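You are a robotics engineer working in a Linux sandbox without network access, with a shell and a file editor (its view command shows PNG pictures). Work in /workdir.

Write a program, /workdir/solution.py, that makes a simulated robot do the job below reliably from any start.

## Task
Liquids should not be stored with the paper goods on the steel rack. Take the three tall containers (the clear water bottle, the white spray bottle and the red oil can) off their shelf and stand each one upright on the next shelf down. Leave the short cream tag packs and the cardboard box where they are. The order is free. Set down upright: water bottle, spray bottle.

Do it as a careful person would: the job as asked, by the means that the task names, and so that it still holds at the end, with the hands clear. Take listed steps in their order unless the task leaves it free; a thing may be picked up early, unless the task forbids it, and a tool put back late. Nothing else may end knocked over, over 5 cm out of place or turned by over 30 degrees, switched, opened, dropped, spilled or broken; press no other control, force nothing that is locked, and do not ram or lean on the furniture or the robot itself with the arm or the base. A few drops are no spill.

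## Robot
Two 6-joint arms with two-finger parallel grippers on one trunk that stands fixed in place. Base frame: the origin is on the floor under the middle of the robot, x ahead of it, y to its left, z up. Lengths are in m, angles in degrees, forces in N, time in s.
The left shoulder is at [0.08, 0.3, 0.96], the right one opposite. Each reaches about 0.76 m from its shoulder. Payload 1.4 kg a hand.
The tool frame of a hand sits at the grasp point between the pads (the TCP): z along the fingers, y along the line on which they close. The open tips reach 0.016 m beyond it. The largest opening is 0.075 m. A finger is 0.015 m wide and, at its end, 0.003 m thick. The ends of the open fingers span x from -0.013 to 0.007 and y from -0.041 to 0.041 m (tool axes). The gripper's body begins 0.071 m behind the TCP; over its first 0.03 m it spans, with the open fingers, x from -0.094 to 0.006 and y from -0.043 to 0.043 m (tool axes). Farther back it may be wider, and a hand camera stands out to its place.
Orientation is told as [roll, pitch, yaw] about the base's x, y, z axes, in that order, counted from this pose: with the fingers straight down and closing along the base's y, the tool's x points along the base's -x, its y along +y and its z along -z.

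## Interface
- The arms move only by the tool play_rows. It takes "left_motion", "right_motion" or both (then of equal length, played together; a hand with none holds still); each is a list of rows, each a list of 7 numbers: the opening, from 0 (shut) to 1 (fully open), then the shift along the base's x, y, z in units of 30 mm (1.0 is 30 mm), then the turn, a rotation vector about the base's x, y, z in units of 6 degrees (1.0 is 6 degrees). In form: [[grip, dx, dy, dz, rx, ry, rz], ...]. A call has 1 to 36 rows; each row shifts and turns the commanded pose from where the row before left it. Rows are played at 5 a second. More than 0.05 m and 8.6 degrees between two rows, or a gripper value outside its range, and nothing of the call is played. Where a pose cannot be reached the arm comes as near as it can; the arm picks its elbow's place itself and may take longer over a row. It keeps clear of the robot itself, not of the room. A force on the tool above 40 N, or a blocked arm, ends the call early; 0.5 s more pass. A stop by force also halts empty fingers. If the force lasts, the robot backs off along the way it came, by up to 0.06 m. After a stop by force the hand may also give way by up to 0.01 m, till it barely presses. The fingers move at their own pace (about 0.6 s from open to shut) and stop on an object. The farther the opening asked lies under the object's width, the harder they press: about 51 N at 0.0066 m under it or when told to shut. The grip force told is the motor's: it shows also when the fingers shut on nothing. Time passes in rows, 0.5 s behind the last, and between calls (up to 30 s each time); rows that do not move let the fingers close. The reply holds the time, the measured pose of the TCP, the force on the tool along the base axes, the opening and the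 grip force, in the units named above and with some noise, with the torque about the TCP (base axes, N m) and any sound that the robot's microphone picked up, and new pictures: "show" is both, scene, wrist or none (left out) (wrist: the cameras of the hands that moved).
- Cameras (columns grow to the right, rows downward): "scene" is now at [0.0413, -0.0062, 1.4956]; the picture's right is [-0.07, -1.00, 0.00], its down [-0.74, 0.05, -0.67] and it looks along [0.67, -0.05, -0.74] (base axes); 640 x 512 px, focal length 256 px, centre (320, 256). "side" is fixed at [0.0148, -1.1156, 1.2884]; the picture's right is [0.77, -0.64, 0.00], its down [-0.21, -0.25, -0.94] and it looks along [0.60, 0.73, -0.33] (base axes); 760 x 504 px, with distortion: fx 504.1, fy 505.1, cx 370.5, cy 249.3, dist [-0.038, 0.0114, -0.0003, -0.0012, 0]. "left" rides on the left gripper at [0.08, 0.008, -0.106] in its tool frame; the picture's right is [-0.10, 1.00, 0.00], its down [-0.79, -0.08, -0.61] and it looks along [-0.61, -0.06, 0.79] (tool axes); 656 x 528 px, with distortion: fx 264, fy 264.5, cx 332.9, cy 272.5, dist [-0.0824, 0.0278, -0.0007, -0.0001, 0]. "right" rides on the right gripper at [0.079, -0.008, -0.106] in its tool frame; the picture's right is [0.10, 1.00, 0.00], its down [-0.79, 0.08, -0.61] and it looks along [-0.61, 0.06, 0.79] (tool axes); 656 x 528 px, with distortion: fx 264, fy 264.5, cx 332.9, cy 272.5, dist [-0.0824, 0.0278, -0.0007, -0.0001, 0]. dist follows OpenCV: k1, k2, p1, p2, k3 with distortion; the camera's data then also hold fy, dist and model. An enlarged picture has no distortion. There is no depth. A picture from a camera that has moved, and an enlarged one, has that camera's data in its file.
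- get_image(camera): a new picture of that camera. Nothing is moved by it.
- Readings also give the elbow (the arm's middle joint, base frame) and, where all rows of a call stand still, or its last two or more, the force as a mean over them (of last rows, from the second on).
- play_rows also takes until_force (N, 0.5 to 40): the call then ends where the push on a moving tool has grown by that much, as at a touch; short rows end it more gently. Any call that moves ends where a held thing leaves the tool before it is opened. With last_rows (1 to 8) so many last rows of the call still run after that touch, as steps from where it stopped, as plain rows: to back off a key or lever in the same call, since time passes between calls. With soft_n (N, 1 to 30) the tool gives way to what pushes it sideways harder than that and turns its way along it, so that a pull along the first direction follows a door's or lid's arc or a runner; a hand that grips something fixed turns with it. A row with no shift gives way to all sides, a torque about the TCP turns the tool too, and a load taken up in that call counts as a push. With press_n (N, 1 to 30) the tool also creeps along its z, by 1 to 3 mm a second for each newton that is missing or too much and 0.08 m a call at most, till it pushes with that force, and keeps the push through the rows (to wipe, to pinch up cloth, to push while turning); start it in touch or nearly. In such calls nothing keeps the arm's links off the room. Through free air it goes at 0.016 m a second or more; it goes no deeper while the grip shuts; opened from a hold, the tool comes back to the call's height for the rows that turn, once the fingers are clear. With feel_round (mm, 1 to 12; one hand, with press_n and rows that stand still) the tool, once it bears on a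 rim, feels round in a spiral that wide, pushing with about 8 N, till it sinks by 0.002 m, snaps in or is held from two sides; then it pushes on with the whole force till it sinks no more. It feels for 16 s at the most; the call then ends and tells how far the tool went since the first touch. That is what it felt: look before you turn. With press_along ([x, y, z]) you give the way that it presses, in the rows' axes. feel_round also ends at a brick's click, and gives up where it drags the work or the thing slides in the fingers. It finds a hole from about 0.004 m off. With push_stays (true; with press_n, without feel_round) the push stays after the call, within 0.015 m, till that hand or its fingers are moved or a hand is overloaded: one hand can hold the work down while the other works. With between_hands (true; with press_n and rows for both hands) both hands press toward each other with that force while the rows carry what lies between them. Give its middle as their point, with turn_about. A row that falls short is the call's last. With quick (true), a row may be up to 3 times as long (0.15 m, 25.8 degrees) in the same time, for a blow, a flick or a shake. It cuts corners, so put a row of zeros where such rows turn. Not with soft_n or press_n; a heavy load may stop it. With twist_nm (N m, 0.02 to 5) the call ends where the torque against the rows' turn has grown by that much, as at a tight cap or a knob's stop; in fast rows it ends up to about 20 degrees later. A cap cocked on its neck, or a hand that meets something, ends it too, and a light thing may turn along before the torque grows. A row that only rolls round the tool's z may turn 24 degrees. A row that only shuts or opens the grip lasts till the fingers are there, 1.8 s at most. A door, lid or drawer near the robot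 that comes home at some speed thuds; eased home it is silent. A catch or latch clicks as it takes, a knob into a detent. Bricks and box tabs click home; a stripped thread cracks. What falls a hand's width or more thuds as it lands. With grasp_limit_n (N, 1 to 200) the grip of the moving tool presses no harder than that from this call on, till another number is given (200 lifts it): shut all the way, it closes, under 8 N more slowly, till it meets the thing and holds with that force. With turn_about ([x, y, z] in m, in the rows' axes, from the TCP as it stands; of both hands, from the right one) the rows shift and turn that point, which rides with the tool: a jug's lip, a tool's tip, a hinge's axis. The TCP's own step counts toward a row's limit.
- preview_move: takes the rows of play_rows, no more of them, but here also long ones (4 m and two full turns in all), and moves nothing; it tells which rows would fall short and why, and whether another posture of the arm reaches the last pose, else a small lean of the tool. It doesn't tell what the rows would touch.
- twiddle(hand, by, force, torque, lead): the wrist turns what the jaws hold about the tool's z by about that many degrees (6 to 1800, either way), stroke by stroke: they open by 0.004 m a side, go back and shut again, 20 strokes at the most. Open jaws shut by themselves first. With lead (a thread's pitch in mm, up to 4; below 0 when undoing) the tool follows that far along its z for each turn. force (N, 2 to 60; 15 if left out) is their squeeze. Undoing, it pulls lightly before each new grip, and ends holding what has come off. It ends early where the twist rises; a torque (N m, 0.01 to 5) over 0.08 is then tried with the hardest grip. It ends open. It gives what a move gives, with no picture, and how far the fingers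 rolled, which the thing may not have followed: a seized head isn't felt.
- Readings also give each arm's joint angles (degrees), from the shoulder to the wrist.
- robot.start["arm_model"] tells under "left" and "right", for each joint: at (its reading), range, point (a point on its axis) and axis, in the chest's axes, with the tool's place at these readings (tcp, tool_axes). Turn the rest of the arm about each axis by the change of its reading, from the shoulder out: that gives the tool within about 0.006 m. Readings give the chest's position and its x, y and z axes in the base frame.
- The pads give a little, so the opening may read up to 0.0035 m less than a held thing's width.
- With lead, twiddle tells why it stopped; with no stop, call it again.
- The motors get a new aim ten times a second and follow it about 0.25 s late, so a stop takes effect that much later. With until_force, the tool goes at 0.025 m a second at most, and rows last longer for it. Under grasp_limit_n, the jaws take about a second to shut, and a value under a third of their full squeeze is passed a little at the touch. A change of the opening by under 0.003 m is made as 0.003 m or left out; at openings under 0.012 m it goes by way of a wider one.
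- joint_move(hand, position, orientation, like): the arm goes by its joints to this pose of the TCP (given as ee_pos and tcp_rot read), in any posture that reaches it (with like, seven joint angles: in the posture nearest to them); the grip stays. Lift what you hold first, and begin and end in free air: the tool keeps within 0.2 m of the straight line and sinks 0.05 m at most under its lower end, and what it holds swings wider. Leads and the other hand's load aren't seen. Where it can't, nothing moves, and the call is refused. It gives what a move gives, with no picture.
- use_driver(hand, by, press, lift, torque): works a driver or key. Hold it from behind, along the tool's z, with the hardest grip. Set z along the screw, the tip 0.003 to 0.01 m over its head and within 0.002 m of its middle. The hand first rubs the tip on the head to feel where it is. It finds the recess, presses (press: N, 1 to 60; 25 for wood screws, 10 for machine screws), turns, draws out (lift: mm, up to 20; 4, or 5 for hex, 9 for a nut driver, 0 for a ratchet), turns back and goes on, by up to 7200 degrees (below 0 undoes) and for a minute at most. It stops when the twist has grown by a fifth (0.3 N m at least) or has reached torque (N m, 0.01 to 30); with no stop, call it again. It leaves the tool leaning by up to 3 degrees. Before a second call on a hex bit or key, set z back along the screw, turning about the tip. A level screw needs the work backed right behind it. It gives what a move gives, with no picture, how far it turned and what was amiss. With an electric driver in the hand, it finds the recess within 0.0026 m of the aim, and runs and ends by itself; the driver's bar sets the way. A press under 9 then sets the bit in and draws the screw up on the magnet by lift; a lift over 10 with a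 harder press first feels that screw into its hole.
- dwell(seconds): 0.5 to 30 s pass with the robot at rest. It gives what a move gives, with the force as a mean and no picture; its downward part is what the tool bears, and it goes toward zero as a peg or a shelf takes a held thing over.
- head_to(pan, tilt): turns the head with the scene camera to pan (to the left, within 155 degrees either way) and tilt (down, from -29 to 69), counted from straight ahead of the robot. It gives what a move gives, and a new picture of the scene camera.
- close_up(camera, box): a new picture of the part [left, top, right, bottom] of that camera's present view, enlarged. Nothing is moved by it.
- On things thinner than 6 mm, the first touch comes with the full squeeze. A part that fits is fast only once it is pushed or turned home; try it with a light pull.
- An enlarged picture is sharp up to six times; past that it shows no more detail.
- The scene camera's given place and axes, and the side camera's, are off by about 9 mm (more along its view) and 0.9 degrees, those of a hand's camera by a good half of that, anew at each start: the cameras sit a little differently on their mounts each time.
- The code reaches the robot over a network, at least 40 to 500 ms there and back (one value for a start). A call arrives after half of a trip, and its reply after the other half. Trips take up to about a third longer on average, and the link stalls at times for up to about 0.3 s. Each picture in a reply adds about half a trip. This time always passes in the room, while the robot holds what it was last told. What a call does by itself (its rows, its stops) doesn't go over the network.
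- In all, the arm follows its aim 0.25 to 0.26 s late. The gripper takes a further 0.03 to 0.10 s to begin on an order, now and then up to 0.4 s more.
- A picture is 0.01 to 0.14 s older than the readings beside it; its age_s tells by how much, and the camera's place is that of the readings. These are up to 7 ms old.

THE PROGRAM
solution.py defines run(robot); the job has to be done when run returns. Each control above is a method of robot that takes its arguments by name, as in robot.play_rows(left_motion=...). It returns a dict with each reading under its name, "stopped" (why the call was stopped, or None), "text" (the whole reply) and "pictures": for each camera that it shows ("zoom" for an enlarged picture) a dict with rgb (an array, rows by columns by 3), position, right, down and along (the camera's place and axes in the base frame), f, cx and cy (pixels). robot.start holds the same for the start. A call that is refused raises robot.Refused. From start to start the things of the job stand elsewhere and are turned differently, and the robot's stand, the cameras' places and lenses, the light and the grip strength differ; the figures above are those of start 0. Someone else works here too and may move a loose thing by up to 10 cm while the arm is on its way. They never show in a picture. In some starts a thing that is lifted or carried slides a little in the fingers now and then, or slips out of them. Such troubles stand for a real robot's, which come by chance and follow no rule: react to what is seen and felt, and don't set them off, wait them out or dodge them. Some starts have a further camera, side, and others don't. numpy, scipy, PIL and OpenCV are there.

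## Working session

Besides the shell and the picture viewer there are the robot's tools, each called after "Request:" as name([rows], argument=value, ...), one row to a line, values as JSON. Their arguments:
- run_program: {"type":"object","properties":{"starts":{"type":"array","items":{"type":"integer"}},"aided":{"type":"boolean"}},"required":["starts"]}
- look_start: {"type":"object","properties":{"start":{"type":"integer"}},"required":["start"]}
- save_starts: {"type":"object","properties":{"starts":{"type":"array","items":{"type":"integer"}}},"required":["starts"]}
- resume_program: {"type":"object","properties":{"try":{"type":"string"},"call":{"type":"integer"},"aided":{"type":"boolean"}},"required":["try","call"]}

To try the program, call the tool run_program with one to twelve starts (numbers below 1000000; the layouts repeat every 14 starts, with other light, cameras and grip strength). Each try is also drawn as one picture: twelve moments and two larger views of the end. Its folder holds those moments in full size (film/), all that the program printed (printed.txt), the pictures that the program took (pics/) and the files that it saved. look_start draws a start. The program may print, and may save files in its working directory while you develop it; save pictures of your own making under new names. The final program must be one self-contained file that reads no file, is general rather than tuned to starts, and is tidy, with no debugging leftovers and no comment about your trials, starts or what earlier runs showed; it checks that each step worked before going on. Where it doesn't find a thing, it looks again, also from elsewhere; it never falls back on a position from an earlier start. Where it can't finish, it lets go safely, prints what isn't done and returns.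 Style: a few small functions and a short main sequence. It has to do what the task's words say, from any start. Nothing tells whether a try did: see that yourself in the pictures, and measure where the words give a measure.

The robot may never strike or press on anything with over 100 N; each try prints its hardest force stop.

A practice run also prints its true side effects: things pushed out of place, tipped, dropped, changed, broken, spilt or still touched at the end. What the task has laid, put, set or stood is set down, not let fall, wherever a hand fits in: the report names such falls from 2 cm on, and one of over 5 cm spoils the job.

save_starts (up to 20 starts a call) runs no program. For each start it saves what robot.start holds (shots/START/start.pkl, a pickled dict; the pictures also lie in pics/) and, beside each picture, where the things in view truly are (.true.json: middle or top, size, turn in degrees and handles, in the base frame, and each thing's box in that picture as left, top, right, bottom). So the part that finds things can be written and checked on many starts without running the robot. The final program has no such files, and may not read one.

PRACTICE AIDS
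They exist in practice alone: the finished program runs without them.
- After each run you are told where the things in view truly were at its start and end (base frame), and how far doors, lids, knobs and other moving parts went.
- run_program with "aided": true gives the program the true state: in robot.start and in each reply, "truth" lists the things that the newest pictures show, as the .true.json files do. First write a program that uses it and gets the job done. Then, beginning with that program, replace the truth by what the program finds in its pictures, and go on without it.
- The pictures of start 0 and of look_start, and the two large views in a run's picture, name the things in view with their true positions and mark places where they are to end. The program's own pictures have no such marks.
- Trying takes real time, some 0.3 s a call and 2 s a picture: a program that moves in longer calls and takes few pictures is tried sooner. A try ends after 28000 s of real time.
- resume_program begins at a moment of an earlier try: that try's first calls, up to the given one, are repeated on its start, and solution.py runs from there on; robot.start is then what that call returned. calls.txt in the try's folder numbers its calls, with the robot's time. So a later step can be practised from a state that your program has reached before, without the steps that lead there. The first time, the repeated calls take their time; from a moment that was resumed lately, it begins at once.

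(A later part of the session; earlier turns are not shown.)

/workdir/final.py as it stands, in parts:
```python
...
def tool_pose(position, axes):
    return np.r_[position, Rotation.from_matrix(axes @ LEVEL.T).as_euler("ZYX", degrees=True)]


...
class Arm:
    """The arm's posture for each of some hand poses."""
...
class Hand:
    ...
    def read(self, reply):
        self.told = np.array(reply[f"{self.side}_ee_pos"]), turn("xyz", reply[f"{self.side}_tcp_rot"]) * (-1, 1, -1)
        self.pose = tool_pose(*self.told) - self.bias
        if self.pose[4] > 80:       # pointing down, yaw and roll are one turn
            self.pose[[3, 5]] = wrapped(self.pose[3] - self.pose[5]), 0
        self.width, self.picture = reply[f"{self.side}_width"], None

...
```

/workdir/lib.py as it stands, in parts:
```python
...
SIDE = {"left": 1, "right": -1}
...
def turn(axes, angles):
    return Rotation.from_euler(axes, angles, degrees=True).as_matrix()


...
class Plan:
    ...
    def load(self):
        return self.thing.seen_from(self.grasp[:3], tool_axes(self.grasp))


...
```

Request:
run_program(starts=[142,101,127,123,143,157], aided=true)

```text
start 142: the program ran to its end; ended at 310 s after 173 calls; force stops 0; side effects: none; picture: runs/037_start142/film.png
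truly, at the start (base frame, m): water bottle middle [0.632, 0.206, 1.054], turned -140.0 degrees; fourth rack shelf top [0.715, -0.15, 0.524], turned -90.0 degrees; spray bottle middle [0.589, 0.057, 1.083], turned -128.0 degrees; oil can middle [0.657, -0.07, 1.041], turned -178.0 degrees; small tag pack middle [0.58, 0.317, 0.966], turned -3.0 degrees; small tag pack middle [0.58, 0.402, 0.966], turned -4.0 degrees; extra large tag pack middle [0.58, -0.193, 0.966], turned 3.0 degrees; lid middle [0.632, 0.206, 1.158], turned -140.0 degrees
truly, at the end (base frame, m): water bottle middle [0.629, 0.31, 0.63], turned -106.0 degrees; fourth rack shelf top [0.715, -0.15, 0.524], turned -90.0 degrees; spray bottle middle [0.637, 0.033, 0.659], turned -89.0 degrees; oil can middle [0.661, -0.205, 0.617], turned -180.0 degrees; small tag pack middle [0.58, 0.317, 0.966], turned -3.0 degrees; small tag pack middle [0.58, 0.402, 0.966], turned -4.0 degrees; extra large tag pack middle [0.58, -0.193, 0.966], turned 3.0 degrees; packing carton middle [0.677, -0.532, 1.008], turned -90.0 degrees; masking tape middle [0.576, 0.342, 1.384], turned -76.0 degrees; lid middle [0.629, 0.31, 0.734], turned -106.0 degrees
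truly, parts that move: spray bottle trigger turns from 0 (shut) to 20 (open) degrees: -0 at the start, -0 to -0 on the way, -0 at the end; cardboard box left flap turns from -90 (shut) to 60 (open) degrees: 7 at the start, 7 to 7 on the way, 7 at the end; cardboard box front flap turns from -90 (shut) to 60 (open) degrees: 6 at the start, 6 to 6 on the way, 6 at the end
water bottle: stands on the lower shelf
spray bottle: stands on the lower shelf
oil can: stands on the lower shelf

start 101: the program ran to its end; ended at 725 s after 350 calls; force stops 1, the hardest at 40 N; side effects: spray tipped; hand brush tipped; hand brush was pushed out of place; picture: runs/037_start101/film.png
truly, at the start (base frame, m): water bottle middle [0.593, 0.158, 1.054], turned 135.0 degrees; fourth rack shelf top [0.715, -0.1, 0.524], turned -90.0 degrees; spray bottle middle [0.7, 0.035, 1.083], turned -104.0 degrees; oil can middle [0.633, -0.131, 1.041], turned -11.0 degrees; small tag pack middle [0.58, 0.333, 0.966], turned -4.0 degrees; small tag pack middle [0.58, 0.248, 0.966], turned -3.0 degrees; extra large tag pack middle [0.58, -0.262, 0.966], turned 3.0 degrees; lid middle [0.593, 0.158, 1.158], turned 135.0 degrees; packing carton middle [0.677, -0.482, 1.008], turned -90.0 degrees; hand brush middle [0.59, -0.4, 0.563], turned -90.0 degrees
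truly, at the end (base frame, m): water bottle middle [0.619, 0.265, 0.63], turned 164.0 degrees; fourth rack shelf top [0.715, -0.1, 0.524], turned -90.0 degrees; spray bottle middle [0.631, -0.276, 0.552], turned -163.0 degrees; oil can middle [0.629, -0.071, 0.617], turned -67.0 degrees; small tag pack middle [0.58, 0.333, 0.966], turned -4.0 degrees; small tag pack middle [0.58, 0.248, 0.966], turned -3.0 degrees; extra large tag pack middle [0.58, -0.262, 0.966], turned 3.0 degrees; packing carton middle [0.677, -0.482, 1.008], turned -90.0 degrees
truly, parts that move: spray bottle trigger turns from 0 (shut) to 20 (open) degrees: -0 at the start, -0 to -0 on the way, -0 at the end; cardboard box left flap turns from -90 (shut) to 60 (open) degrees: 7 at the start, 7 to 7 on the way, 7 at the end
water bottle: stands on the lower shelf
spray bottle: NOT DONE, is not seen standing on the lower shelf
oil can: stands on the lower shelf

start 127: the program ran to its end; ended at 257 s after 134 calls; force stops 0; side effects: none; picture: runs/037_start127/film.png
truly, at the start (base frame, m): water bottle middle [0.567, 0.147, 1.054], turned 124.0 degrees; fourth rack shelf top [0.715, -0.15, 0.524], turned -90.0 degrees; spray bottle middle [0.709, 0.107, 1.083], turned 29.0 degrees; oil can middle [0.592, -0.082, 1.041], turned -77.0 degrees; small tag pack middle [0.697, 0.265, 0.966], turned -3.0 degrees; extra large tag pack middle [0.697, -0.245, 0.966], turned 3.0 degrees; small tag pack middle [0.697, 0.35, 0.966], turned -4.0 degrees; lid middle [0.567, 0.147, 1.158], turned 124.0 degrees
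truly, at the end (base frame, m): water bottle middle [0.625, 0.28, 0.63], turned 147.0 degrees; fourth rack shelf top [0.715, -0.15, 0.524], turned -90.0 degrees; spray bottle middle [0.669, 0.112, 0.659], turned 43.0 degrees; oil can middle [0.627, -0.14, 0.617], turned -85.0 degrees; small tag pack middle [0.697, 0.265, 0.966], turned -3.0 degrees; small tag pack middle [0.697, 0.35, 0.966], turned -4.0 degrees; extra large tag pack middle [0.697, -0.245, 0.966], turned 3.0 degrees; lid middle [0.625, 0.28, 0.734], turned 147.0 degrees; packing carton middle [0.677, -0.532, 1.008], turned -90.0 degrees
truly, parts that move: spray bottle trigger turns from 0 (shut) to 20 (open) degrees: -0 at the start, -0 to -0 on the way, -0 at the end
water bottle: stands on the lower shelf
spray bottle: stands on the lower shelf
oil can: stands on the lower shelf

start 123: the program ran to its end; ended at 295 s after 144 calls; force stops 0; side effects: none; picture: runs/037_start123/film.png
truly, at the start (base frame, m): water bottle middle [0.707, 0.054, 1.054], turned -80.0 degrees; fourth rack shelf top [0.715, -0.2, 0.524], turned -90.0 degrees; spray bottle middle [0.64, -0.118, 1.083], turned -16.0 degrees; oil can middle [0.625, -0.253, 1.041], turned 13.0 degrees; small tag pack middle [0.58, 0.228, 0.966], turned -4.0 degrees; extra large tag pack middle [0.58, -0.367, 0.966], turned 3.0 degrees; small tag pack middle [0.58, 0.143, 0.966], turned -3.0 degrees
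truly, at the end (base frame, m): water bottle middle [0.666, 0.34, 0.63], turned -33.0 degrees; fourth rack shelf top [0.715, -0.2, 0.524], turned -90.0 degrees; spray bottle middle [0.611, 0.091, 0.659], turned 13.0 degrees; oil can middle [0.643, -0.151, 0.617], turned -24.0 degrees; extra large tag pack middle [0.58, -0.367, 0.966], turned 3.0 degrees; small tag pack middle [0.58, 0.228, 0.966], turned -4.0 degrees; small tag pack middle [0.58, 0.143, 0.966], turned -3.0 degrees; masking tape middle [0.576, 0.292, 1.384], turned -76.0 degrees; packing carton middle [0.677, -0.582, 1.008], turned -90.0 degrees
truly, parts that move: spray bottle trigger turns from 0 (shut) to 20 (open) degrees: -0 at the start, -0 to -0 on the way, -0 at the end
water bottle: stands on the lower shelf
spray bottle: stands on the lower shelf
oil can: stands on the lower shelf

start 143: the program ran to its end; ended at 491 s after 228 calls; force stops 0; side effects: none; picture: runs/037_start143/film.png
truly, at the start (base frame, m): water bottle middle [0.593, 0.158, 1.054], turned 135.0 degrees; fourth rack shelf top [0.715, -0.1, 0.524], turned -90.0 degrees; spray bottle middle [0.7, 0.035, 1.083], turned -104.0 degrees; oil can middle [0.633, -0.131, 1.041], turned -11.0 degrees; small tag pack middle [0.58, 0.333, 0.966], turned -4.0 degrees; extra large tag pack middle [0.58, -0.262, 0.966], turned 3.0 degrees; small tag pack middle [0.58, 0.248, 0.966], turned -3.0 degrees; lid middle [0.593, 0.158, 1.158], turned 135.0 degrees; packing carton middle [0.677, -0.482, 1.008], turned -90.0 degrees; hand brush middle [0.59, -0.4, 0.563], turned -90.0 degrees
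truly, at the end (base frame, m): water bottle middle [0.625, 0.278, 0.63], turned 177.0 degrees; fourth rack shelf top [0.715, -0.1, 0.524], turned -90.0 degrees; spray bottle middle [0.741, 0.224, 0.659], turned -69.0 degrees; oil can middle [0.656, -0.094, 0.617], turned -33.0 degrees; small tag pack middle [0.58, 0.333, 0.966], turned -4.0 degrees; extra large tag pack middle [0.58, -0.262, 0.966], turned 3.0 degrees; small tag pack middle [0.58, 0.248, 0.966], turned -3.0 degrees; packing carton middle [0.677, -0.482, 1.008], turned -90.0 degrees
truly, parts that move: spray bottle trigger turns from 0 (shut) to 20 (open) degrees: -0 at the start, -0 to -0 on the way, -0 at the end
water bottle: stands on the lower shelf
spray bottle: NOT DONE, is not seen standing on the lower shelf
oil can: stands on the lower shelf

start 157: the program ran to its end; ended at 499 s after 273 calls; force stops 0; side effects: none; picture: runs/037_start157/film.png
truly, at the start (base frame, m): water bottle middle [0.593, 0.158, 1.054], turned 135.0 degrees; fourth rack shelf top [0.715, -0.1, 0.524], turned -90.0 degrees; spray bottle middle [0.7, 0.035, 1.083], turned -104.0 degrees; oil can middle [0.633, -0.131, 1.041], turned -11.0 degrees; small tag pack middle [0.58, 0.333, 0.966], turned -4.0 degrees; small tag pack middle [0.58, 0.248, 0.966], turned -3.0 degrees; extra large tag pack middle [0.58, -0.262, 0.966], turned 3.0 degrees; lid middle [0.593, 0.158, 1.158], turned 135.0 degrees; packing carton middle [0.677, -0.482, 1.008], turned -90.0 degrees; hand brush middle [0.59, -0.4, 0.563], turned -90.0 degrees
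truly, at the end (base frame, m): water bottle middle [0.624, 0.267, 0.63], turned 176.0 degrees; fourth rack shelf top [0.715, -0.1, 0.524], turned -90.0 degrees; spray bottle middle [0.662, 0.135, 0.659], turned -69.0 degrees; oil can middle [0.657, -0.106, 0.617], turned -33.0 degrees; small tag pack middle [0.58, 0.333, 0.966], turned -4.0 degrees; small tag pack middle [0.58, 0.248, 0.966], turned -3.0 degrees; extra large tag pack middle [0.58, -0.262, 0.966], turned 3.0 degrees; packing carton middle [0.677, -0.482, 1.008], turned -90.0 degrees
truly, parts that move: spray bottle trigger turns from 0 (shut) to 20 (open) degrees: -0 at the start, -0 to -0 on the way, -0 at the end
water bottle: stands on the lower shelf
spray bottle: stands on the lower shelf
oil can: stands on the lower shelf
```

```bash
cd /workdir && for s in 142 101; do echo == $s; awk '/^PLAN/{s=($0 ~ /spray/)} s || /^PLAN/ || /!!/' runs/037_start$s/dev.txt | grep -v -E "still|zoom" | cut -c1-150 | head -90; done
```

```text
== 142
PLAN water bottle left (0, 0.102) [ 0.631  0.202  1.05  -0.774 18.     0.   ] cost 1.1 end [ 0.615  0.3   30.    18.   ] 8.4s
PLAN spray bottle right (0, 0.188) [ 0.578  0.048  1.136 17.857 -6.     0.   ] cost 2.7 end [  0.603   0.025 -15.      0.   ] 8.6s
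   54 realign  sc 0.84 d [ 13   2 -15   4   5   1] lean 7 err [ -1  -1  -2  -0   0  -0] w53.8 T [-18   9 -14] y2 t0
   57 realign  sc 0.81 d [  4  -4  -2   2   1   0] lean 2 err [ -1   2   6   0  -1  -1] w53.8 T [ -7  -3  -2] y1 t0
   60 realign  sc 0.76 d [  2  -0  -1   0  -0  -1] lean 0 err [  2  -0   1   0   0   0] w53.8 T [ -5  -4  -1] y0 t0
  close_in True [  0  -1   2   0   0   0] bias [ 19   2 -10   0   4   4]
  replan 1.3 [ 0.615  0.03  60.    -5.88 ]
   !! 63 stopped in row 12 (right hand): the arm was blocked; the commanded pose is 
   65 held_fast sc 0.77 d [  1   0   1  -0  -0  -3] lean 5 err [  0   0   0   0   0   0] w30.4 T [-17 -11   1] y0 t5
   68 held_fast sc 0.66 d [  1   0  -2  -0   1  -4] lean 2 err [  4   2 -12  -1   2   2] w30.0 T [-16  -8   6] y1 t4
   68 carry    sc 0.66 d [ -0  -0   0  -0   0   0] lean 2 err [  4   2 -12  -1   2   2] w30.0 T [-16  -8   6] y1 t4
   71 stand_up sc 0.75 d [ -1  -0  -1   0  -0   0] lean 0 err [  2   0   9  -0  -0   1] w30.0 T [-18  -4   1] y1 t2
   78 let_go   sc 0.72 d [ -5  -5  -2   1  -1   2] lean 2 err [ -1  -3  -2  -0  -0   1] w54.2 T [-20   0   1] y-1 t0
   81 let_go   sc 0.81 d [ -5  -3   0   0   0   1] lean 2 err [ -3   3  -5   0   1   0] w54.2 T [-21  -6   1] y0 t0
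   84 let_go   sc 0.80 d [  0   2   6   0   1   2] lean 2 err [  1   1   4  -0  -1  -1] w54.2 T [-25  -7   8] y2 t0
  => [0.612 0.022 0.524]
PLAN oil can right (0.003, 0.105) [ 0.622 -0.078  1.053  2.662 24.     0.   ] cost 1.0 end [ 0.612 -0.18   0.    24.   ] 6.0s
PLAN water bottle left (0, 0.116) [ 0.636  0.202  1.064 -2.042 18.     0.   ] cost 1.9 end [ 0.585  0.24  45.    18.   ] 2.9s
PLAN None 0.0s
== 101
PLAN water bottle left (0, 0.102) [ 0.603  0.161  1.05   0.123 18.     0.   ] cost 1.1 end [  0.627   0.24  -30.     18.   ] 7.5s
PLAN oil can left (-0.078, 0.183) [  0.592  -0.121   1.131  -5.132   2.    -90.   ] cost 1.7 end [  0.595  -0.049 -60.      2.   ] 8.0s
   !! 61 MOVED oil can [0.633, -0.131, 1.041] [0.642, -0.131, 1.041] -11.0 -11.0 tilt 4
   !! 63 stopped in row 9 (left hand): the arm was blocked; the commanded pose is no
   !! 66 stopped in row 18 (left hand): the arm was blocked; the commanded pose is n
PLAN water bottle left (0, 0.116) [ 0.608  0.162  1.064 -2.579 18.     0.   ] cost 1.4 end [ 0.627  0.3   30.    18.   ] 7.8s
PLAN spray bottle right (0, 0.188) [  0.704   0.034   1.136  24.572 -10.      0.   ] cost 4.0 end [ 0.616  0.095 15.    -4.   ] 5.2s
  132 realign  sc 0.85 d [-31  12  33   2  -4   1] lean 5 err [ -2  -4  -0  -0   0   0] w54.0 T [-22  11  34] y2 t0
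  135 realign  sc 0.79 d [  3  -3  -0   1  -1   0] lean 2 err [ -1   2   3   0  -1  -1] w54.0 T [ 11   6  -0] y1 t0
  138 realign  sc 0.72 d [  2  -1  -1   0  -1  -1] lean 1 err [ -1   1   2  -0  -0   0] w54.0 T [ 10   5  -1] y-0 t0
  close_in True [ -4   1   3  -0  -0   0] bias [-27  -5  27   1  -4   3]
  replan 6.9 [ 0.643  0.127 15.    -4.192]
   !! 141 stopped in row 13 (right hand): the arm was blocked; the commanded pose is 
  143 held_fast sc 0.78 d [  1   2   0  -0  -1  -2] lean 4 err [  0   0   0   0   0   0] w30.0 T [ -1   1   2] y-0 t4
   !! 144 stopped in row 20 (right hand): the arm was blocked; the commanded pose is 
  146 carry    sc 0.53 d [  1   0  -3  -1   1  -3] lean 12 err [  0   0   0   0   0   0] w29.6 T [-13 -14   3] y1 t15
  146 carry    sc 0.53 d [  2  -1   7  -1   1  -4] lean 12 err [  0   0   0   0   0   0] w29.6 T [-14 -14   3] y0 t15
  149 stand_up sc 0.75 d [  2   0  -2   0   2  -1] lean 1 err [ -2  -0  10   0  -1  -1] w29.5 T [  7   2   1] y1 t2
  156 let_go   sc 0.71 d [ -6  -3  -3   1  -2   1] lean 1 err [  0  -0  -1   0  -1  -1] w54.3 T [  8   5   0] y1 t0
  159 let_go   sc 0.83 d [ -3   1   1   0   0   1] lean 1 err [  4   2  -6   0   1  -0] w54.3 T [  5   5   1] y1 t0
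  162 let_go   sc 0.78 d [  6   2   4   0   2   1] lean 1 err [ -0  -0   3   0  -1  -0] w54.3 T [  1   7   6] y2 t0
  => None
PLAN spray bottle right (0, 0.188) [ 0.7    0.03   1.136 26.669 -6.     0.   ] cost 4.6 end [0.617 0.09  0.    0.   ] 5.1s
  170 realign  sc 0.82 d [ -2   5   3  -0   0   1] lean 0 err [ -2  -3  -1  -0   1   0] w54.3 T [  1   5   3] y2 t0
  173 realign  sc 0.79 d [  2  -0  -1  -0  -1   0] lean 1 err [ -1   1   4  -0  -1   0] w54.3 T [ 10   4  -1] y1 t0
  176 realign  sc 0.68 d [  2  -2  -1  -0  -1  -1] lean 1 err [ -1   2   2   1  -0  -0] w54.3 T [ 11   1  -1] y0 t0
  close_in True [ -4   3   3   1  -0  -0] bias [-25  -4  27   2  -4   2]
  replan 3.0 [ 0.615  0.095  0.    -0.226]
  181 held_fast sc 0.77 d [  3   4  -3  -1   2  -2] lean 6 err [  3   0 -28  -0   4   0] w29.5 T [ -4  -6   7] y1 t7
   !! 182 stopped in row 16 (right hand): the arm was blocked; the commanded pose is 
  184 carry    sc 0.58 d [  2   0  -4   0   5   1] lean 19 err [  0   0   0   0   0   0] w29.1 T [-16 -33   9] y-0 t21
  184 carry    sc 0.58 d [  4  -0   6   0   5   0] lean 20 err [  0   0   0   0   0   0] w29.1 T [-16 -34   9] y-1 t21
  187 stand_up sc 0.75 d [ -0   0   0  -0  -0   1] lean 1 err [ -1   1   8   0  -1  -1] w29.1 T [  5  -2   1] y-0 t1
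  194 let_go   sc 0.71 d [ -5  -2  -2   1  -2   1] lean 1 err [  0   1   1   0  -1  -1] w54.0 T [  7   2   0] y-0 t0
  197 let_go   sc 0.84 d [ -3  -0   0   0   0  -0] lean 1 err [  4   2  -8   0   1   0] w54.0 T [  3  -0   0] y-0 t0
  200 let_go   sc 0.76 d [  6   0   5   0   2   2] lean 1 err [ -1  -0  -2   0   0  -0] w54.0 T [  2   2   5] y1 t0
  => None
PLAN spray bottle right (0, 0.188) [ 0.701  0.037  1.136 27.325 -6.     0.   ] cost 6.1 end [0.617 0.09  0.    0.   ] 6.0s
  208 realign  sc 0.84 d [ -4   2   2  -0   0   1] lean 0 err [ -4  -3  -3  -0   1   0] w54.0 T [  1   2   2] y2 t0
  211 realign  sc 0.81 d [  1  -0  -1  -0  -0  -1] lean 0 err [  1   0   5   0  -1  -0] w54.0 T [  7   2  -1] y-0 t0
  214 realign  sc 0.72 d [  3   1  -1  -0  -1  -0] lean 1 err [ -1   1   2   1  -0   0] w54.0 T [ 10   5  -1] y1 t0
  close_in True [ -3  -2   3   1  -0   0] bias [-27  -1  27   1  -4   2]
  replan 3.0 [ 0.614  0.09   0.    -0.376]
   !! 217 stopped in row 13 (right hand): the arm was blocked; the commanded pose is 
  219 held_fast sc 0.75 d [  1   0   1  -1   0  -2] lean 5 err [  0   0   0   0   0   0] w29.8 T [ -1  -5   2] y0 t6
   !! 220 stopped in row 22 (right hand): the arm was blocked; the commanded pose is 
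  222 carry    sc 0.56 d [ -0   0  -0  -0   1  -1] lean 13 err [  0   0   0   0   0   0] w29.8 T [-13 -18   5] y-1 t15
  222 carry    sc 0.55 d [  1  -1  10  -1   1  -2] lean 13 err [  0   0   0   0   0   0] w29.8 T [-13 -19   5] y-1 t15
  225 stand_up sc 0.77 d [ -0  -0  -0   0   0   0] lean 2 err [ -1   1   7   0  -1  -1] w29.8 T [ 11  -3   1] y-1 t2
  232 let_go   sc 0.68 d [  3  -4  -0   2  -0   1] lean 1 err [ -0  -0   1  -0  -1  -1] w54.0 T [  9   1   1] y-0 t0
  235 let_go   sc 0.82 d [ -3  -2   0   0   1  -0] lean 0 err [  3   3  -6   0   1  -0] w54.0 T [  5  -3   1] y-0 t0
  238 let_go   sc 0.76 d [  5   0   3  -0   2   1] lean 2 err [ -0  -1   7   0  -1   0] w54.0 T [  3  -4   5] y1 t0
  => None
PLAN spray bottle right (0, 0.188) [ 0.704  0.038  1.136 26.323 -6.     0.   ] cost 7.6 end [0.617 0.09  0.    0.   ] 6.0s
  246 realign  sc 0.84 d [ -4  -0   2   0   0   0] lean 0 err [ -2  -4  -3  -0   1   0] w54.0 T [  1   0   2] y1 t0
  249 realign  sc 0.78 d [  2  -1  -1   0  -0  -0] lean 0 err [ -1   1   5  -0  -1   0] w54.0 T [  9   3  -1] y0 t0
  252 realign  sc 0.70 d [  2  -1  -1  -0  -1  -2] lean 1 err [ -0   2   2  -0  -0   0] w54.0 T [ 10   3  -1] y-1 t0
  close_in True [ -2   2   3  -0  -0   0] bias [-26  -3  27   1  -4   2]
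  replan 2.6 [ 0.616  0.093  0.    -0.288]
   !! 255 stopped in row 13 (right hand): the arm was blocked; the commanded pose is 
  257 held_fast sc 0.75 d [  2   2   0  -0  -1  -1] lean 5 err [  0   0   0   0   0   0] w30.0 T [  0  -2   3] y2 t5
   !! 258 stopped in row 23 (right hand): the arm was blocked; the commanded pose is 
  260 carry    sc 0.56 d [  0   0   0  -0   0  -0] lean 14 err [  0   0   0   0   0   0] w30.0 T [-13 -17   4] y2 t17
  260 carry    sc 0.58 d [  2  -1  10  -1   1  -2] lean 14 err [  0   0   0   0   0   0] w30.0 T [-14 -20   4] y-0 t17
  263 stand_up sc 0.77 d [ -0  -0  -1   0   1   1] lean 2 err [ -1   1   7   0  -1  -0] w30.0 T [ 10   0   1] y1 t1
  270 let_go   sc 0.68 d [  2  -2   0   1  -0  -0] lean 1 err [ -0   0   1   0  -1  -1] w54.1 T [  9   2   1] y1 t0
  273 let_go   sc 0.83 d [ -4  -0   0   0   0  -0] lean 0 err [  4   3  -7   0   1  -0] w54.1 T [  4   1   1] y0 t0
  276 let_go   sc 0.78 d [  5   2   4   0   2   2] lean 1 err [  0  -1   7   0  -2  -0] w54.1 T [  3   2   5] y2 t0
  => None
PLAN spray bottle left (0, 0.188) [ 0.704  0.041  1.136 -3.69  -6.     0.   ] cost 7.7 end [ 0.704  0.16  30.     0.   ] 5.6s
  284 realign  sc 0.85 d [ -7   1  -4  -0   1  -0] lean 1 err [ -1   3   3  -0  -0  -0] w53.8 T [ -3   3  -4] y2 t0
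  287 realign  sc 0.86 d [  2   3  -1  -0  -0  -0] lean 0 err [ -1  -2   3   1  -1   0] w53.8 T [ 10   5  -1] y2 t0
  290 realign  sc 0.86 d [  0   1  -1   0  -0  -1] lean 0 err [  0   0   2  -0  -0   0] w53.8 T [  8   3  -1] y1 t0
  close_in True [  0  -1   3  -0  -0   0] bias [-19   2  18   1  -2  -2]
  replan 11.1 [  0.607  -0.198 -60.     -0.108]
   !! 293 stopped in row 12 (left hand): the arm was blocked; the commanded pose is n
  295 held_fast sc 0.86 d [  0  -1   0   0  -0  -1] lean 6 err [  0   0   0   0   0   0] w30.8 T [ -5   6   2] y-0 t6
   !! 296 stopped in row 24 (left hand): the arm was blocked; the commanded pose is n
  298 held_fast sc 0.78 d [ -1   1  -1   1   4  -1] lean 12 err [  0   0   0   0   0   0] w30.0 T [ -1  19   2] y-2 t16
  298 carry    sc 0.77 d [ -0   0  -0  -0  -0  -0] lean 12 err [  0   0   0   0   0   0] w30.0 T [ -1  19   1] y-3 t16
  301 stand_up sc 0.47 d [  7   3   1   5   3  -1] lean 10 err [ -3  -6  10  -1  -3   2] w29.6 T [ 42   9   5] y-3 t14
  301 stand_up sc 0.73 d [  1  -1   8   0  11   2] lean 13 err [ -3  -6  10  -1  -3   2] w29.6 T [  9  26   4] y-0 t14
  304 stand_up sc 0.74 d [ -1  -1  -0   0   1   0] lean 13 err [ -0  -2   5  -0  -1   0] w29.6 T [  9  26   4] y-0 t14
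  307 stand_up sc 0.74 d [  0  -0  -0   0   1   1] lean 13 err [ -1  -3   5  -0  -1   0] w29.6 T [ 10  25   2] y0 t14
  311 stand_up sc 0.72 d [  0   0   1   0  -2  -0] lean 14 err [  6  -6   3   0   3  -0] w29.6 T [ 10  24   1] y-0 t15
   !! 312 stopped in row 2 (left hand): the force on the tool passed its limit at 40 
   !! 319 heard: thud
  321 let_go   sc 0.10 d [-53  29  19  -4 -17   3] lean 3 err [ -0  -2   4  -0   0  -0] w53.6 T [-25 132 125] y1 t91
  324 let_go   sc 0.32 d [ 29 -21   5  -2  -5  -5] lean 9 err [  1   2  -8   1   1  -0] w53.6 T [-39  74 113] y-7 t91
  327 let_go   sc 0.20 d [-45 -11  25  -8 -20  -2] lean 7 err [ -0  -1   0  -0  -0  -0] w53.6 T [-63  97 132] y-4 t91
```

```bash
cd /workdir && cat > blk3.py <<'E'
# command vs measured at the ends of calls; after a stop the command is taken as the reading of that reply
import pickle,glob,sys,numpy as np
from lib import *
from scipy.spatial.transform import Rotation as Rot
np.set_printoptions(linewidth=200,precision=0,suppress=True)
out=[]
for d in sorted(sum([glob.glob('runs/%s_*'%r) for r in sys.argv[1:]],[])):
    try: L=pickle.load(open(d+'/log.pkl','rb'))
    except Exception: continue
    for s in SIDE:
        told=lambda e:(np.array(e[s+'_ee_pos']),Rot.from_matrix(turn('xyz',e[s+'_tcp_rot'])*(-1,1,-1)))
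        p,R=told(L[0]); sure=True; q0,Q0=p,R
        for e in L[1:]:
            rows=e.get('args',{}).get(s+'_motion')
            if not rows: continue
            p0,R0=p,R
            for r in rows: p=p+np.array(r[1:4])*.03; R=Rot.from_rotvec(np.array(r[4:])*6,degrees=True)*R
            q,Q=told(e); er=(R*Q.inv())
            za=np.degrees(np.arccos(min(1,R.as_matrix()[:,2]@Q.as_matrix()[:,2])))
            out.append((np.linalg.norm(p-q)*1e3,np.degrees(er.magnitude()),za,np.linalg.norm(p-p0)*1e3,np.linalg.norm(q-q0)*1e3,d[5:8]+d[14:],e['n'],s[0],'' if sure else '?',(e['stopped'] or '')[14:54],np.array(e[s+'_wrist_force']),len(rows)))
            q0,Q0=q,Q
            if e['stopped']: p,R=q,Q; sure=False
            if 'out of reach' in e['text']: sure=False
print('BLOCKED'); 
for o in sorted(out):
    if 'the arm' in o[9]: print('pos %.0f rot %.1f za %.1f cmd %.0f moved %.0f'%o[:5],*o[5:])
print('NOT by pos')
for o in [o for o in sorted(out)[::-1] if not o[9] and not o[8]][:14]: print('pos %.0f rot %.1f za %.1f cmd %.0f moved %.0f'%o[:5],*o[5:])
print('NOT by rot')
for o in [o for o in sorted(out,key=lambda o:-o[1]) if not o[9] and not o[8]][:10]: print('pos %.0f rot %.1f za %.1f cmd %.0f moved %.0f'%o[:5],*o[5:])
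E
python blk3.py 021 025 026 028 037
```

```text
BLOCKED
pos 27 rot 6.8 za 3.3 cmd 111 moved 15 037157 161 r ?  13 (right hand): the arm was blocked; t [0. 0. 0.] 13
pos 30 rot 3.6 za 3.4 cmd 51 moved 70 021111 63 l ?  8 (left hand): the arm was blocked; the [ 4. -1. -2.] 8
pos 34 rot 8.2 za 5.2 cmd 111 moved 6 037143 143 r ?  13 (right hand): the arm was blocked; t [2. 1. 0.] 13
pos 36 rot 8.4 za 4.5 cmd 111 moved 6 037101 255 r ?  13 (right hand): the arm was blocked; t [3. 1. 1.] 13
pos 39 rot 8.5 za 5.6 cmd 111 moved 6 037101 217 r ?  13 (right hand): the arm was blocked; t [ 2.  1. -0.] 13
pos 42 rot 8.7 za 6.4 cmd 111 moved 5 037157 202 r ?  13 (right hand): the arm was blocked; t [ 0. -0. -1.] 13
pos 50 rot 7.4 za 1.5 cmd 675 moved 584 037157 246 l ?  32 (left hand): the arm was blocked (fo [-0.  2. -5.] 36
pos 66 rot 18.2 za 16.6 cmd 111 moved 5 037101 293 l ?  12 (left hand): the arm was blocked; th [-0. -0.  0.] 12
pos 68 rot 9.8 za 7.0 cmd 52 moved 54 021111 34 l ?  8 (left hand): the arm was blocked; the [ 2. -0. -0.] 8
pos 76 rot 14.8 za 14.4 cmd 238 moved 209 037101 66 l ?  18 (left hand): the arm was blocked; th [ 1. -0. -2.] 18
pos 78 rot 14.5 za 12.1 cmd 304 moved 300 037101 182 r ?  16 (right hand): the arm was blocked; t [ 1.  1. -7.] 16
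pos 80 rot 13.2 za 11.4 cmd 86 moved 7 037157 76 r   9 (right hand): the arm was blocked; th [-0. -1. -1.] 9
pos 80 rot 15.4 za 15.2 cmd 111 moved 4 037143 102 r ?  13 (right hand): the arm was blocked; t [0. 1. 0.] 13
pos 84 rot 14.1 za 9.8 cmd 89 moved 7 037101 63 l   9 (left hand): the arm was blocked; the [-0.  1. -1.] 9
pos 85 rot 14.6 za 12.5 cmd 86 moved 7 037143 64 r   9 (right hand): the arm was blocked; th [ 0. -1. -1.] 9
pos 85 rot 16.1 za 15.8 cmd 111 moved 6 037157 120 r ?  13 (right hand): the arm was blocked; t [ 1.  0. -1.] 13
pos 100 rot 16.2 za 13.7 cmd 111 moved 5 037157 240 l   12 (left hand): the arm was blocked; th [ 1. -1. -1.] 12
pos 101 rot 15.0 za 15.0 cmd 111 moved 4 037101 141 r   13 (right hand): the arm was blocked; t [1. 1. 0.] 13
pos 102 rot 15.2 za 13.8 cmd 111 moved 6 037143 181 l   12 (left hand): the arm was blocked; th [1. 1. 0.] 12
pos 103 rot 15.3 za 14.5 cmd 111 moved 5 037142 63 r   12 (right hand): the arm was blocked; t [-1.  0. -2.] 12
pos 112 rot 21.4 za 13.0 cmd 342 moved 312 021101 41 r   24 (right hand): the arm was blocked; t [ 1.  0. -5.] 24
pos 121 rot 24.0 za 17.8 cmd 367 moved 342 037143 184 l ?  25 (left hand): the arm was blocked; th [ 1. -2. -7.] 25
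pos 127 rot 24.4 za 17.9 cmd 356 moved 328 037101 296 l ?  24 (left hand): the arm was blocked; th [-0. -0. -5.] 24
pos 134 rot 25.4 za 19.1 cmd 310 moved 272 037157 164 r ?  21 (right hand): the arm was blocked; t [ 0.  1. -5.] 21
pos 136 rot 26.0 za 19.5 cmd 318 moved 274 037143 146 r ?  22 (right hand): the arm was blocked; t [ 1.  1. -8.] 22
pos 138 rot 26.6 za 21.3 cmd 335 moved 290 037101 258 r ?  23 (right hand): the arm was blocked; t [ 1.  0. -4.] 23
pos 142 rot 26.9 za 21.3 cmd 336 moved 287 037157 123 r ?  23 (right hand): the arm was blocked; t [ 2.  2. -6.] 23
pos 144 rot 27.9 za 23.1 cmd 340 moved 292 037101 220 r ?  22 (right hand): the arm was blocked; t [ 1.  1. -7.] 22
pos 144 rot 27.1 za 21.9 cmd 331 moved 284 037101 144 r ?  20 (right hand): the arm was blocked; t [ 1.  1. -7.] 20
pos 147 rot 27.6 za 22.2 cmd 345 moved 306 037143 105 r ?  21 (right hand): the arm was blocked; t [ 0.  1. -5.] 21
pos 149 rot 29.0 za 24.8 cmd 326 moved 298 037157 205 r ?  23 (right hand): the arm was blocked; t [ 1.  1. -5.] 23
NOT by pos
pos 97 rot 14.8 za 12.1 cmd 111 moved 7 037127 105 l   [-11.   6. -12.] 11
pos 96 rot 15.3 za 11.4 cmd 111 moved 11 037123 67 r   [ -5.  -3. -13.] 10
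pos 84 rot 16.6 za 13.3 cmd 259 moved 262 037123 70 r   [ 3. -0. -8.] 18
pos 75 rot 14.5 za 10.2 cmd 348 moved 356 037127 108 l   [-8.  5. -9.] 21
pos 71 rot 10.1 za 9.1 cmd 88 moved 16 037127 67 l   [ 0. -0. -7.] 9
pos 62 rot 13.2 za 7.0 cmd 264 moved 235 021102 26 l   [ 0. -0. -7.] 20
pos 61 rot 9.8 za 9.8 cmd 84 moved 23 037123 27 r   [ 1. -1. -6.] 8
pos 60 rot 13.5 za 7.8 cmd 226 moved 201 021100 27 r   [ 5.  4. -9.] 21
pos 59 rot 13.2 za 7.5 cmd 208 moved 185 021110 39 r   [ 6.  4. -6.] 24
pos 58 rot 12.9 za 7.6 cmd 278 moved 270 021103 26 r   [ 3.  2. -6.] 27
pos 57 rot 8.7 za 7.9 cmd 98 moved 34 037123 115 l   [-12.   7. -10.] 9
pos 57 rot 9.0 za 8.4 cmd 88 moved 32 037157 24 l   [ 1. -0. -7.] 9
pos 57 rot 12.7 za 8.4 cmd 187 moved 162 021104 12 l   [ 4. -2. -5.] 20
pos 57 rot 13.5 za 8.5 cmd 308 moved 284 021107 39 r   [ 5.  2. -5.] 21
NOT by rot
pos 84 rot 16.6 za 13.3 cmd 259 moved 262 037123 70 r   [ 3. -0. -8.] 18
pos 96 rot 15.3 za 11.4 cmd 111 moved 11 037123 67 r   [ -5.  -3. -13.] 10
pos 97 rot 14.8 za 12.1 cmd 111 moved 7 037127 105 l   [-11.   6. -12.] 11
pos 75 rot 14.5 za 10.2 cmd 348 moved 356 037127 108 l   [-8.  5. -9.] 21
pos 57 rot 13.5 za 8.5 cmd 308 moved 284 021107 39 r   [ 5.  2. -5.] 21
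pos 60 rot 13.5 za 7.8 cmd 226 moved 201 021100 27 r   [ 5.  4. -9.] 21
pos 57 rot 13.3 za 6.6 cmd 312 moved 298 021109 27 r   [-3. -1. -8.] 29
pos 56 rot 13.2 za 6.9 cmd 208 moved 190 021111 12 l   [ 2. -0. -6.] 17
pos 62 rot 13.2 za 7.0 cmd 264 moved 235 021102 26 l   [ 0. -0. -7.] 20
pos 59 rot 13.2 za 7.5 cmd 208 moved 185 021110 39 r   [ 6.  4. -6.] 24
```

```bash
cd /workdir && python - <<'E'
import pickle,numpy as np
np.set_printoptions(precision=2,suppress=True,linewidth=200)
for st,n,s in ((127,105,'left'),(123,67,'right'),(142,63,'right'),(157,76,'right'),(127,67,'left')):
    L=pickle.load(open(f'runs/037_start{st}/log.pkl','rb'))
    print('==',st,n,L[n]['text'].split('stops so far')[1][:300].replace('\n',' | '))
    for k in (n-1,n,n+1): print('  ',L[k]['call'],L[k]['clock'],L[k][s+'_ee_pos'],L[k][s+'_joint angles'],L[k][s+'_wrist_force'],L[k][s+'_wrist_torque'])
    print(np.array(L[n]['args'][s+'_motion'])[:,1:].T)
L=pickle.load(open('runs/037_start157/log.pkl','rb')); print(L[246]['stopped'])
E
```

```text
Traceback (most recent call last):
  File "<stdin>", line 5, in <module>
IndexError: list index out of range
```

```bash
cd /workdir && python - <<'E'
import pickle,numpy as np
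np.set_printoptions(precision=2,suppress=True,linewidth=200)
for st,n,s in ((127,105,'left'),(123,67,'right'),(142,63,'right'),(157,76,'right'),(127,67,'left')):
    L=pickle.load(open(f'runs/037_start{st}/log.pkl','rb'))
    print('==',st,n,L[n]['text'].split('head pan')[1][20:300].replace('\n',' | '))
    for k in (n-1,n,n+1): print('  ',L[k]['call'],L[k]['clock'],L[k][s+'_ee_pos'],L[k][s+'_joint angles'],L[k][s+'_wrist_force'],L[k][s+'_wrist_torque'])
    print(np.array(L[n]['args'][s+'_motion'])[:,3])
L=pickle.load(open('runs/037_start157/log.pkl','rb')); print(L[246]['stopped'])
E
```

```text
== 127 105 
   dwell 199.7 [0.7092, 0.109, 1.1325] [25.3, 45.5, 0.0, 58.7, -23.4, 125.8, -12.0] [-4.4, 1.0, 0.3] [0.04, -0.01, 0.02]
   play_rows 202.6 [0.7065, 0.1072, 1.1391] [25.5, 45.6, 0.0, 53.4, -13.7, 125.7, -12.0] [-10.9, 5.9, -12.5] [-0.08, -0.17, 0.03]
   dwell 203.8 [0.7062, 0.1067, 1.1395] [25.6, 45.6, 0.0, 53.4, -13.7, 125.8, -12.0] [-2.6, 0.2, -9.2] [-0.04, -0.08, 0.0]
[ 0.16  0.48  0.63  0.63  0.62  0.46  0.34  0.34  0.34 -0.22 -0.15]
== 123 67 
   dwell 139.1 [0.6499, -0.1178, 1.118] [27.9, 32.2, 0.0, 78.8, -24.0, 132.8, -4.1] [-3.7, -1.7, 0.1] [0.01, 0.06, 0.02]
   play_rows 141.8 [0.6479, -0.1159, 1.1287] [28.2, 32.0, 0.0, 73.9, -15.4, 133.2, -3.7] [-5.0, -3.2, -12.9] [0.14, -0.08, 0.02]
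   dwell 143.1 [0.6479, -0.1159, 1.1292] [28.2, 32.0, 0.0, 73.9, -15.4, 133.1, -3.7] [-1.3, -0.5, -10.0] [0.09, -0.07, 0.03]
[ 0.16  0.47  0.63  0.62  0.6   0.33  0.33  0.33  0.25 -0.09]
== 142 63 stops so far: 1 | stopped in row 12 (right hand): the arm was blocked; the commanded pose is now the measured one
   dwell 113.8 [0.5973, 0.0506, 1.1278] [37.8, 30.7, 0.0, 78.5, -21.2, 109.5, 4.6] [-3.7, -2.5, 0.7] [0.12, -0.03, 0.0]
   play_rows 117.4 [0.5934, 0.0501, 1.1307] [37.9, 30.4, 0.0, 73.9, -11.8, 109.3, 4.8] [-0.7, 0.1, -1.6] [0.11, -0.17, 0.08]
   dwell 118.5 [0.5934, 0.0501, 1.1306] [37.9, 30.4, 0.0, 73.9, -11.8, 109.3, 4.7] [-0.1, -0.1, 0.4] [0.03, -0.16, 0.03]
[ 0.16  0.47  0.62  0.62  0.62  0.59  0.33  0.33  0.33  0.21 -0.46 -0.15]
== 157 76 stops so far: 1 | stopped in row 9 (right hand): the arm was blocked; the commanded pose is now the measured one
   dwell 140.6 [0.5696, -0.1274, 1.1573] [22.7, 7.3, 0.0, 113.3, -31.7, 117.4, 94.9] [-2.3, -1.2, -0.6] [0.05, 0.06, 0.02]
   play_rows 143.5 [0.5676, -0.1266, 1.1635] [22.9, 5.6, 0.0, 108.9, -20.7, 117.4, 95.2] [-0.5, -1.0, -0.8] [-0.01, 0.12, 0.03]
   dwell 144.6 [0.5676, -0.1267, 1.1635] [22.9, 5.6, 0.0, 108.9, -20.7, 117.4, 95.2] [-1.4, -0.2, -0.7] [0.05, 0.12, 0.04]
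[0.14 0.42 0.56 0.48 0.31 0.31 0.31 0.23 0.08]
== 127 67 
   dwell 127.7 [0.5847, -0.0498, 1.1293] [31.3, 26.8, 0.0, 87.3, -17.4, 66.7, -100.2] [-4.3, 2.4, -0.8] [0.05, -0.03, -0.03]
   play_rows 130.2 [0.5841, -0.0468, 1.1445] [31.1, 25.7, 0.0, 83.5, -10.5, 66.6, -100.4] [0.5, -0.3, -6.7] [0.23, 0.01, 0.04]
   dwell 131.3 [0.5841, -0.0468, 1.1448] [31.1, 25.7, 0.0, 83.5, -10.5, 66.6, -100.4] [0.6, 0.0, -5.7] [0.22, 0.03, 0.04]
[0.15 0.43 0.58 0.51 0.31 0.31 0.31 0.23 0.08]
stopped in row 32 (left hand): the arm was blocked (forearm on something outside); the commanded pose is now the measured one
```

```bash
cd /workdir && tail -11 runs/035_start142/calls.txt; grep -n "PLAN" runs/037_start101/dev.txt | head -4; sed -n 28,40p runs/037_start101/dev.txt | cut -c1-160; sed -n 56,68p runs/037_start101/calls.txt;  sed -n 136,146p runs/037_start101/calls.txt
```

```text
67 144.2 s play_rows
68 147.2 s play_rows
69 149.6 s play_rows
70 155.9 s play_rows
71 158.2 s play_rows
72 160.7 s play_rows
73 163.1 s play_rows
74 165.5 s play_rows
75 168.0 s play_rows
76 170.9 s play_rows
77 173.3 s play_rows
5:PLAN water bottle left (0, 0.102) [ 0.603  0.161  1.05   0.123 18.     0.   ] cost 1.1 end [  0.627   0.24  -30.     18.   ] 7.5s
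25:PLAN oil can left (-0.078, 0.183) [  0.592  -0.121   1.131  -5.132   2.    -90.   ] cost 1.7 end [  0.595  -0.049 -60.      2.   ] 8.0s
47:PLAN water bottle left (0, 0.116) [ 0.608  0.162  1.064 -2.579 18.     0.   ] cost 1.4 end [ 0.627  0.3   30.    18.   ] 7.8s
64:PLAN spray bottle right (0, 0.188) [  0.704   0.034   1.136  24.572 -10.      0.   ] cost 4.0 end [ 0.616  0.095 15.    -4.   ] 5.2s
  still 54 oil can      in view 0.55 sc 0.43 [ -0   0  -0]
   54 realign  sc 0.81 d [  3  19   2  -3  -0   5] lean 3 err [ -3   2  -2  -1   0   0] w74.7 T [ 17  10   3] y5 t0
   57 realign  sc 0.83 d [ -1   4  -1  -1  -0   2] lean 1 err [ -2  -1   4   0  -1   0] w74.7 T [ 12   2  -1] y2 t0
   60 realign  sc 0.85 d [ -3   1   1  -0  -1   1] lean 1 err [  0   0   1  -0  -0  -0] w74.7 T [ 10   1   1] y1 t0
  close_in True [  3  -0   1  -0  -0  -0] bias [-15   3  24   2  -3  -4]
  replan 1.7 [  0.626  -0.022 -60.      1.7  ]
   !! 61 MOVED oil can [0.633, -0.131, 1.041] [0.642, -0.131, 1.041] -11.0 -11.0 tilt 4
   !! 63 stopped in row 9 (left hand): the arm was blocked; the commanded pose is no
   65 held_fast sc 0.85 d [  3   0   3  -1  -5   1] lean 3 err [  0   0   0   0   0   0] w8.9 T [ 15   1   3] y1 t2
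   !! 66 stopped in row 18 (left hand): the arm was blocked; the commanded pose is n
   68 held_fast sc 0.77 d [ -1   1   1  -0  -0   1] lean 4 err [  0   0   0   0   0   0] w8.9 T [ 14 -15   3] y2 t8
   68 carry    sc 0.78 d [  0   0  -0  -0   0   0] lean 4 err [  0   0   0   0   0   0] w8.9 T [ 14 -15   3] y2 t8
   71 stand_up sc 0.83 d [  1  -0  -1   0   0  -0] lean 2 err [  2  -3   2  -0  -0   1] w8.9 T [ 21 -10  -8] y1 t6
56 114.9 s dwell
57 115.3 s get_image
58 118.1 s play_rows
59 119.5 s dwell
60 119.9 s get_image
61 125.5 s play_rows
62 126.8 s dwell
63 129.9 s play_rows
64 131.3 s dwell
65 131.7 s get_image
66 137.1 s play_rows
67 138.4 s dwell
68 138.8 s get_image
136 278.9 s play_rows
137 280.2 s dwell
138 280.6 s get_image
139 285.4 s play_rows
140 286.7 s dwell
141 290.7 s play_rows
142 292.1 s dwell
143 292.4 s get_image
144 298.2 s play_rows
145 299.6 s dwell
146 300.0 s get_image
```

```bash
cd /workdir && python - <<'E'
open('solution.py','w').write(open('final.py').read()+'''
def run(robot):
    np.set_printoptions(precision=1,suppress=True,linewidth=200)
    a=np.array([[0,0,0,.16,.08,-.1,0],[0,-.01,-.01,.49,.25,-.3,0],[0,-.04,-.03,.65,.33,-.41,0],[0,-.06,-.04,.64,.33,-.4,0],[0,-.08,-.06,.64,.33,-.4,.01],[0,-.1,-.07,.55,.24,-.29,0],[0,-.12,-.05,.33,0,.01,0],[0,-.12,-.05,.33,0,.01,0],[0,0,0,.4,0,0,0],[0,0,0,.4,0,0,0]])
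    told=lambda e:(np.array(e['right_ee_pos']),Rotation.from_matrix(turn('xyz',e['right_tcp_rot'])*(-1,1,-1)))
    p0,R0=told(robot.start); S=[p0,R0]
    def play(rows,name,**o):
        r=robot.play_rows(right_motion=np.array(rows).tolist(),show="none",**o)
        for x in rows: S[0]=S[0]+np.array(x[1:4])*.03; S[1]=Rotation.from_rotvec(np.array(x[4:])*6,degrees=True)*S[1]
        q,Q=told(r); c=Arm('right',tool_pose(S[0],S[1].as_matrix())[None]); m=Arm('right',tool_pose(q,Q.as_matrix())[None])
        if name or r["stopped"]: print(name,'z %.3f'%q[2],'err %.0f mm %.1f deg'%(1e3*np.linalg.norm(S[0]-q),np.degrees((S[1]*Q.inv()).magnitude())),'hinge',m.hinge_angle-c.hinge_angle,"w%.1f"%(1e3*r["right_width"]),np.round(r["right_wrist_force"]),(r["stopped"] or "")[:55])
        if r["stopped"]: S[:]=q,Q
        return r
    def home():
        d=np.r_[0,(p0-S[0])/.03,(R0*S[1].inv()).as_rotvec(degrees=True)/6]
        play([d/8]*8,'')
    Z=np.zeros((5,7))
    for rows,tag in ((a,'a'),(np.vstack([a,Z]),'a+hold'),(a[:6],'a6'),(a[:7],'a7'),(a[:8],'a8')):
      for name,o in (('plain',{}),('quick',dict(quick=True)),('soft',dict(soft_n=30))):
        r=play(rows,name+' '+tag,**o)
        if tag=='a' and not r['stopped']: play(Z[:2],'   then plain')
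        home()
''')
E
```

```text
(no output)
```

Request:
resume_program(try="034_start142", call=67)

```text
start 142: the program ran to its end; ended at 222 s after 33 calls; force stops 0; side effects: spray is still touched; picture: runs/038_start142/film.png
truly, at the start (base frame, m): water bottle middle [0.632, 0.206, 1.054], turned -140.0 degrees; fourth rack shelf top [0.715, -0.15, 0.524], turned -90.0 degrees; spray bottle middle [0.589, 0.057, 1.083], turned -128.0 degrees; oil can middle [0.657, -0.07, 1.041], turned -178.0 degrees; small tag pack middle [0.58, 0.317, 0.966], turned -3.0 degrees; small tag pack middle [0.58, 0.402, 0.966], turned -4.0 degrees; extra large tag pack middle [0.58, -0.193, 0.966], turned 3.0 degrees; lid middle [0.632, 0.206, 1.158], turned -140.0 degrees
truly, at the end (base frame, m): water bottle middle [0.623, 0.305, 0.63], turned -109.0 degrees; fourth rack shelf top [0.715, -0.15, 0.524], turned -90.0 degrees; spray bottle middle [0.581, 0.056, 1.086], turned -125.0 degrees; oil can middle [0.657, -0.07, 1.041], turned -178.0 degrees; spray bottle trigger middle [0.614, 0.089, 1.172], turned to -0.0 degrees (shut 0.0, open 20.0); duct tape middle [0.576, 0.036, 1.396], turned -77.0 degrees; duct tape middle [0.575, 0.171, 1.396], turned -84.0 degrees; large tag pack middle [0.8, 0.022, 0.966], turned -90.0 degrees; small tag pack middle [0.58, 0.317, 0.966], turned -3.0 degrees; medium tag pack middle [0.8, 0.142, 0.966], turned -90.0 degrees; small tag pack middle [0.58, 0.402, 0.966], turned -4.0 degrees; extra large tag pack middle [0.58, -0.193, 0.966], turned 3.0 degrees; large tag pack middle [0.8, -0.098, 0.966], turned -90.0 degrees; medium tag pack middle [0.8, 0.262, 0.966], turned -90.0 degrees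; masking tape middle [0.576, 0.342, 1.384], turned -76.0 degrees; extra large tag pack middle [0.8, -0.198, 0.966], turned -90.0 degrees
truly, parts that move: spray bottle trigger turns from 0 (shut) to 20 (open) degrees: -0 at the start, -0 to -0 on the way, -0 at the end
plain a z 1.156 err 113 mm 16.6 deg hinge [8.4] w31.6 [ -6.  -5. -12.] 
   then plain z 1.139 err 130 mm 20.3 deg hinge [11.7] w30.0 [-0. -1. -0.] stopped in row 2 (right hand): the arm was blocked; the
quick a z 1.188 err 83 mm 11.9 deg hinge [6.8] w30.0 [ -6.  -5. -11.] 
   then plain z 1.187 err 83 mm 12.0 deg hinge [7.] w30.0 [ -4.  -4. -11.] 
soft a z 1.188 err 83 mm 12.0 deg hinge [7.1] w30.0 [ -4.  -4. -11.] 
   then plain z 1.188 err 83 mm 12.0 deg hinge [7.2] w30.0 [ -3.  -3. -10.] 
plain a+hold z 1.180 err 91 mm 13.1 deg hinge [7.3] w30.0 [ -3.  -3. -11.] 
quick a+hold z 1.185 err 86 mm 12.6 deg hinge [7.4] w30.0 [ -3.  -4. -11.] 
soft a+hold z 1.188 err 82 mm 12.3 deg hinge [7.9] w30.0 [ -6.  -5. -11.] 
plain a6 z 1.140 err 85 mm 13.3 deg hinge [8.4] w30.0 [-10.  -8. -11.] 
quick a6 z 1.148 err 78 mm 12.3 deg hinge [8.5] w30.0 [ -9.  -6. -10.] 
soft a6 z 1.138 err 88 mm 14.4 deg hinge [10.1] w30.0 [-0. -0. -1.] stopped in row 6 (right hand): the arm was blocked; the
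plain a7 z 1.141 err 95 mm 13.1 deg hinge [6.3] w30.0 [  0.  -0. -11.] 
quick a7 z 1.141 err 95 mm 14.0 deg hinge [8.] w30.0 [ -4.  -3. -11.] 
soft a7 z 1.141 err 95 mm 14.0 deg hinge [8.] w30.0 [ -7.  -6. -12.] 
plain a8 z 1.138 err 108 mm 15.8 deg hinge [8.6] w30.0 [-0.  0. -0.] stopped in row 8 (right hand): the arm was blocked; the
quick a8 z 1.138 err 108 mm 15.3 deg hinge [7.7] w30.0 [-0. -0. -0.] stopped in row 8 (right hand): the arm was blocked; the
soft a8 z 1.138 err 108 mm 15.5 deg hinge [8.] w30.0 [-2.  0. -1.] stopped in row 8 (right hand): the arm was blocked; the
```

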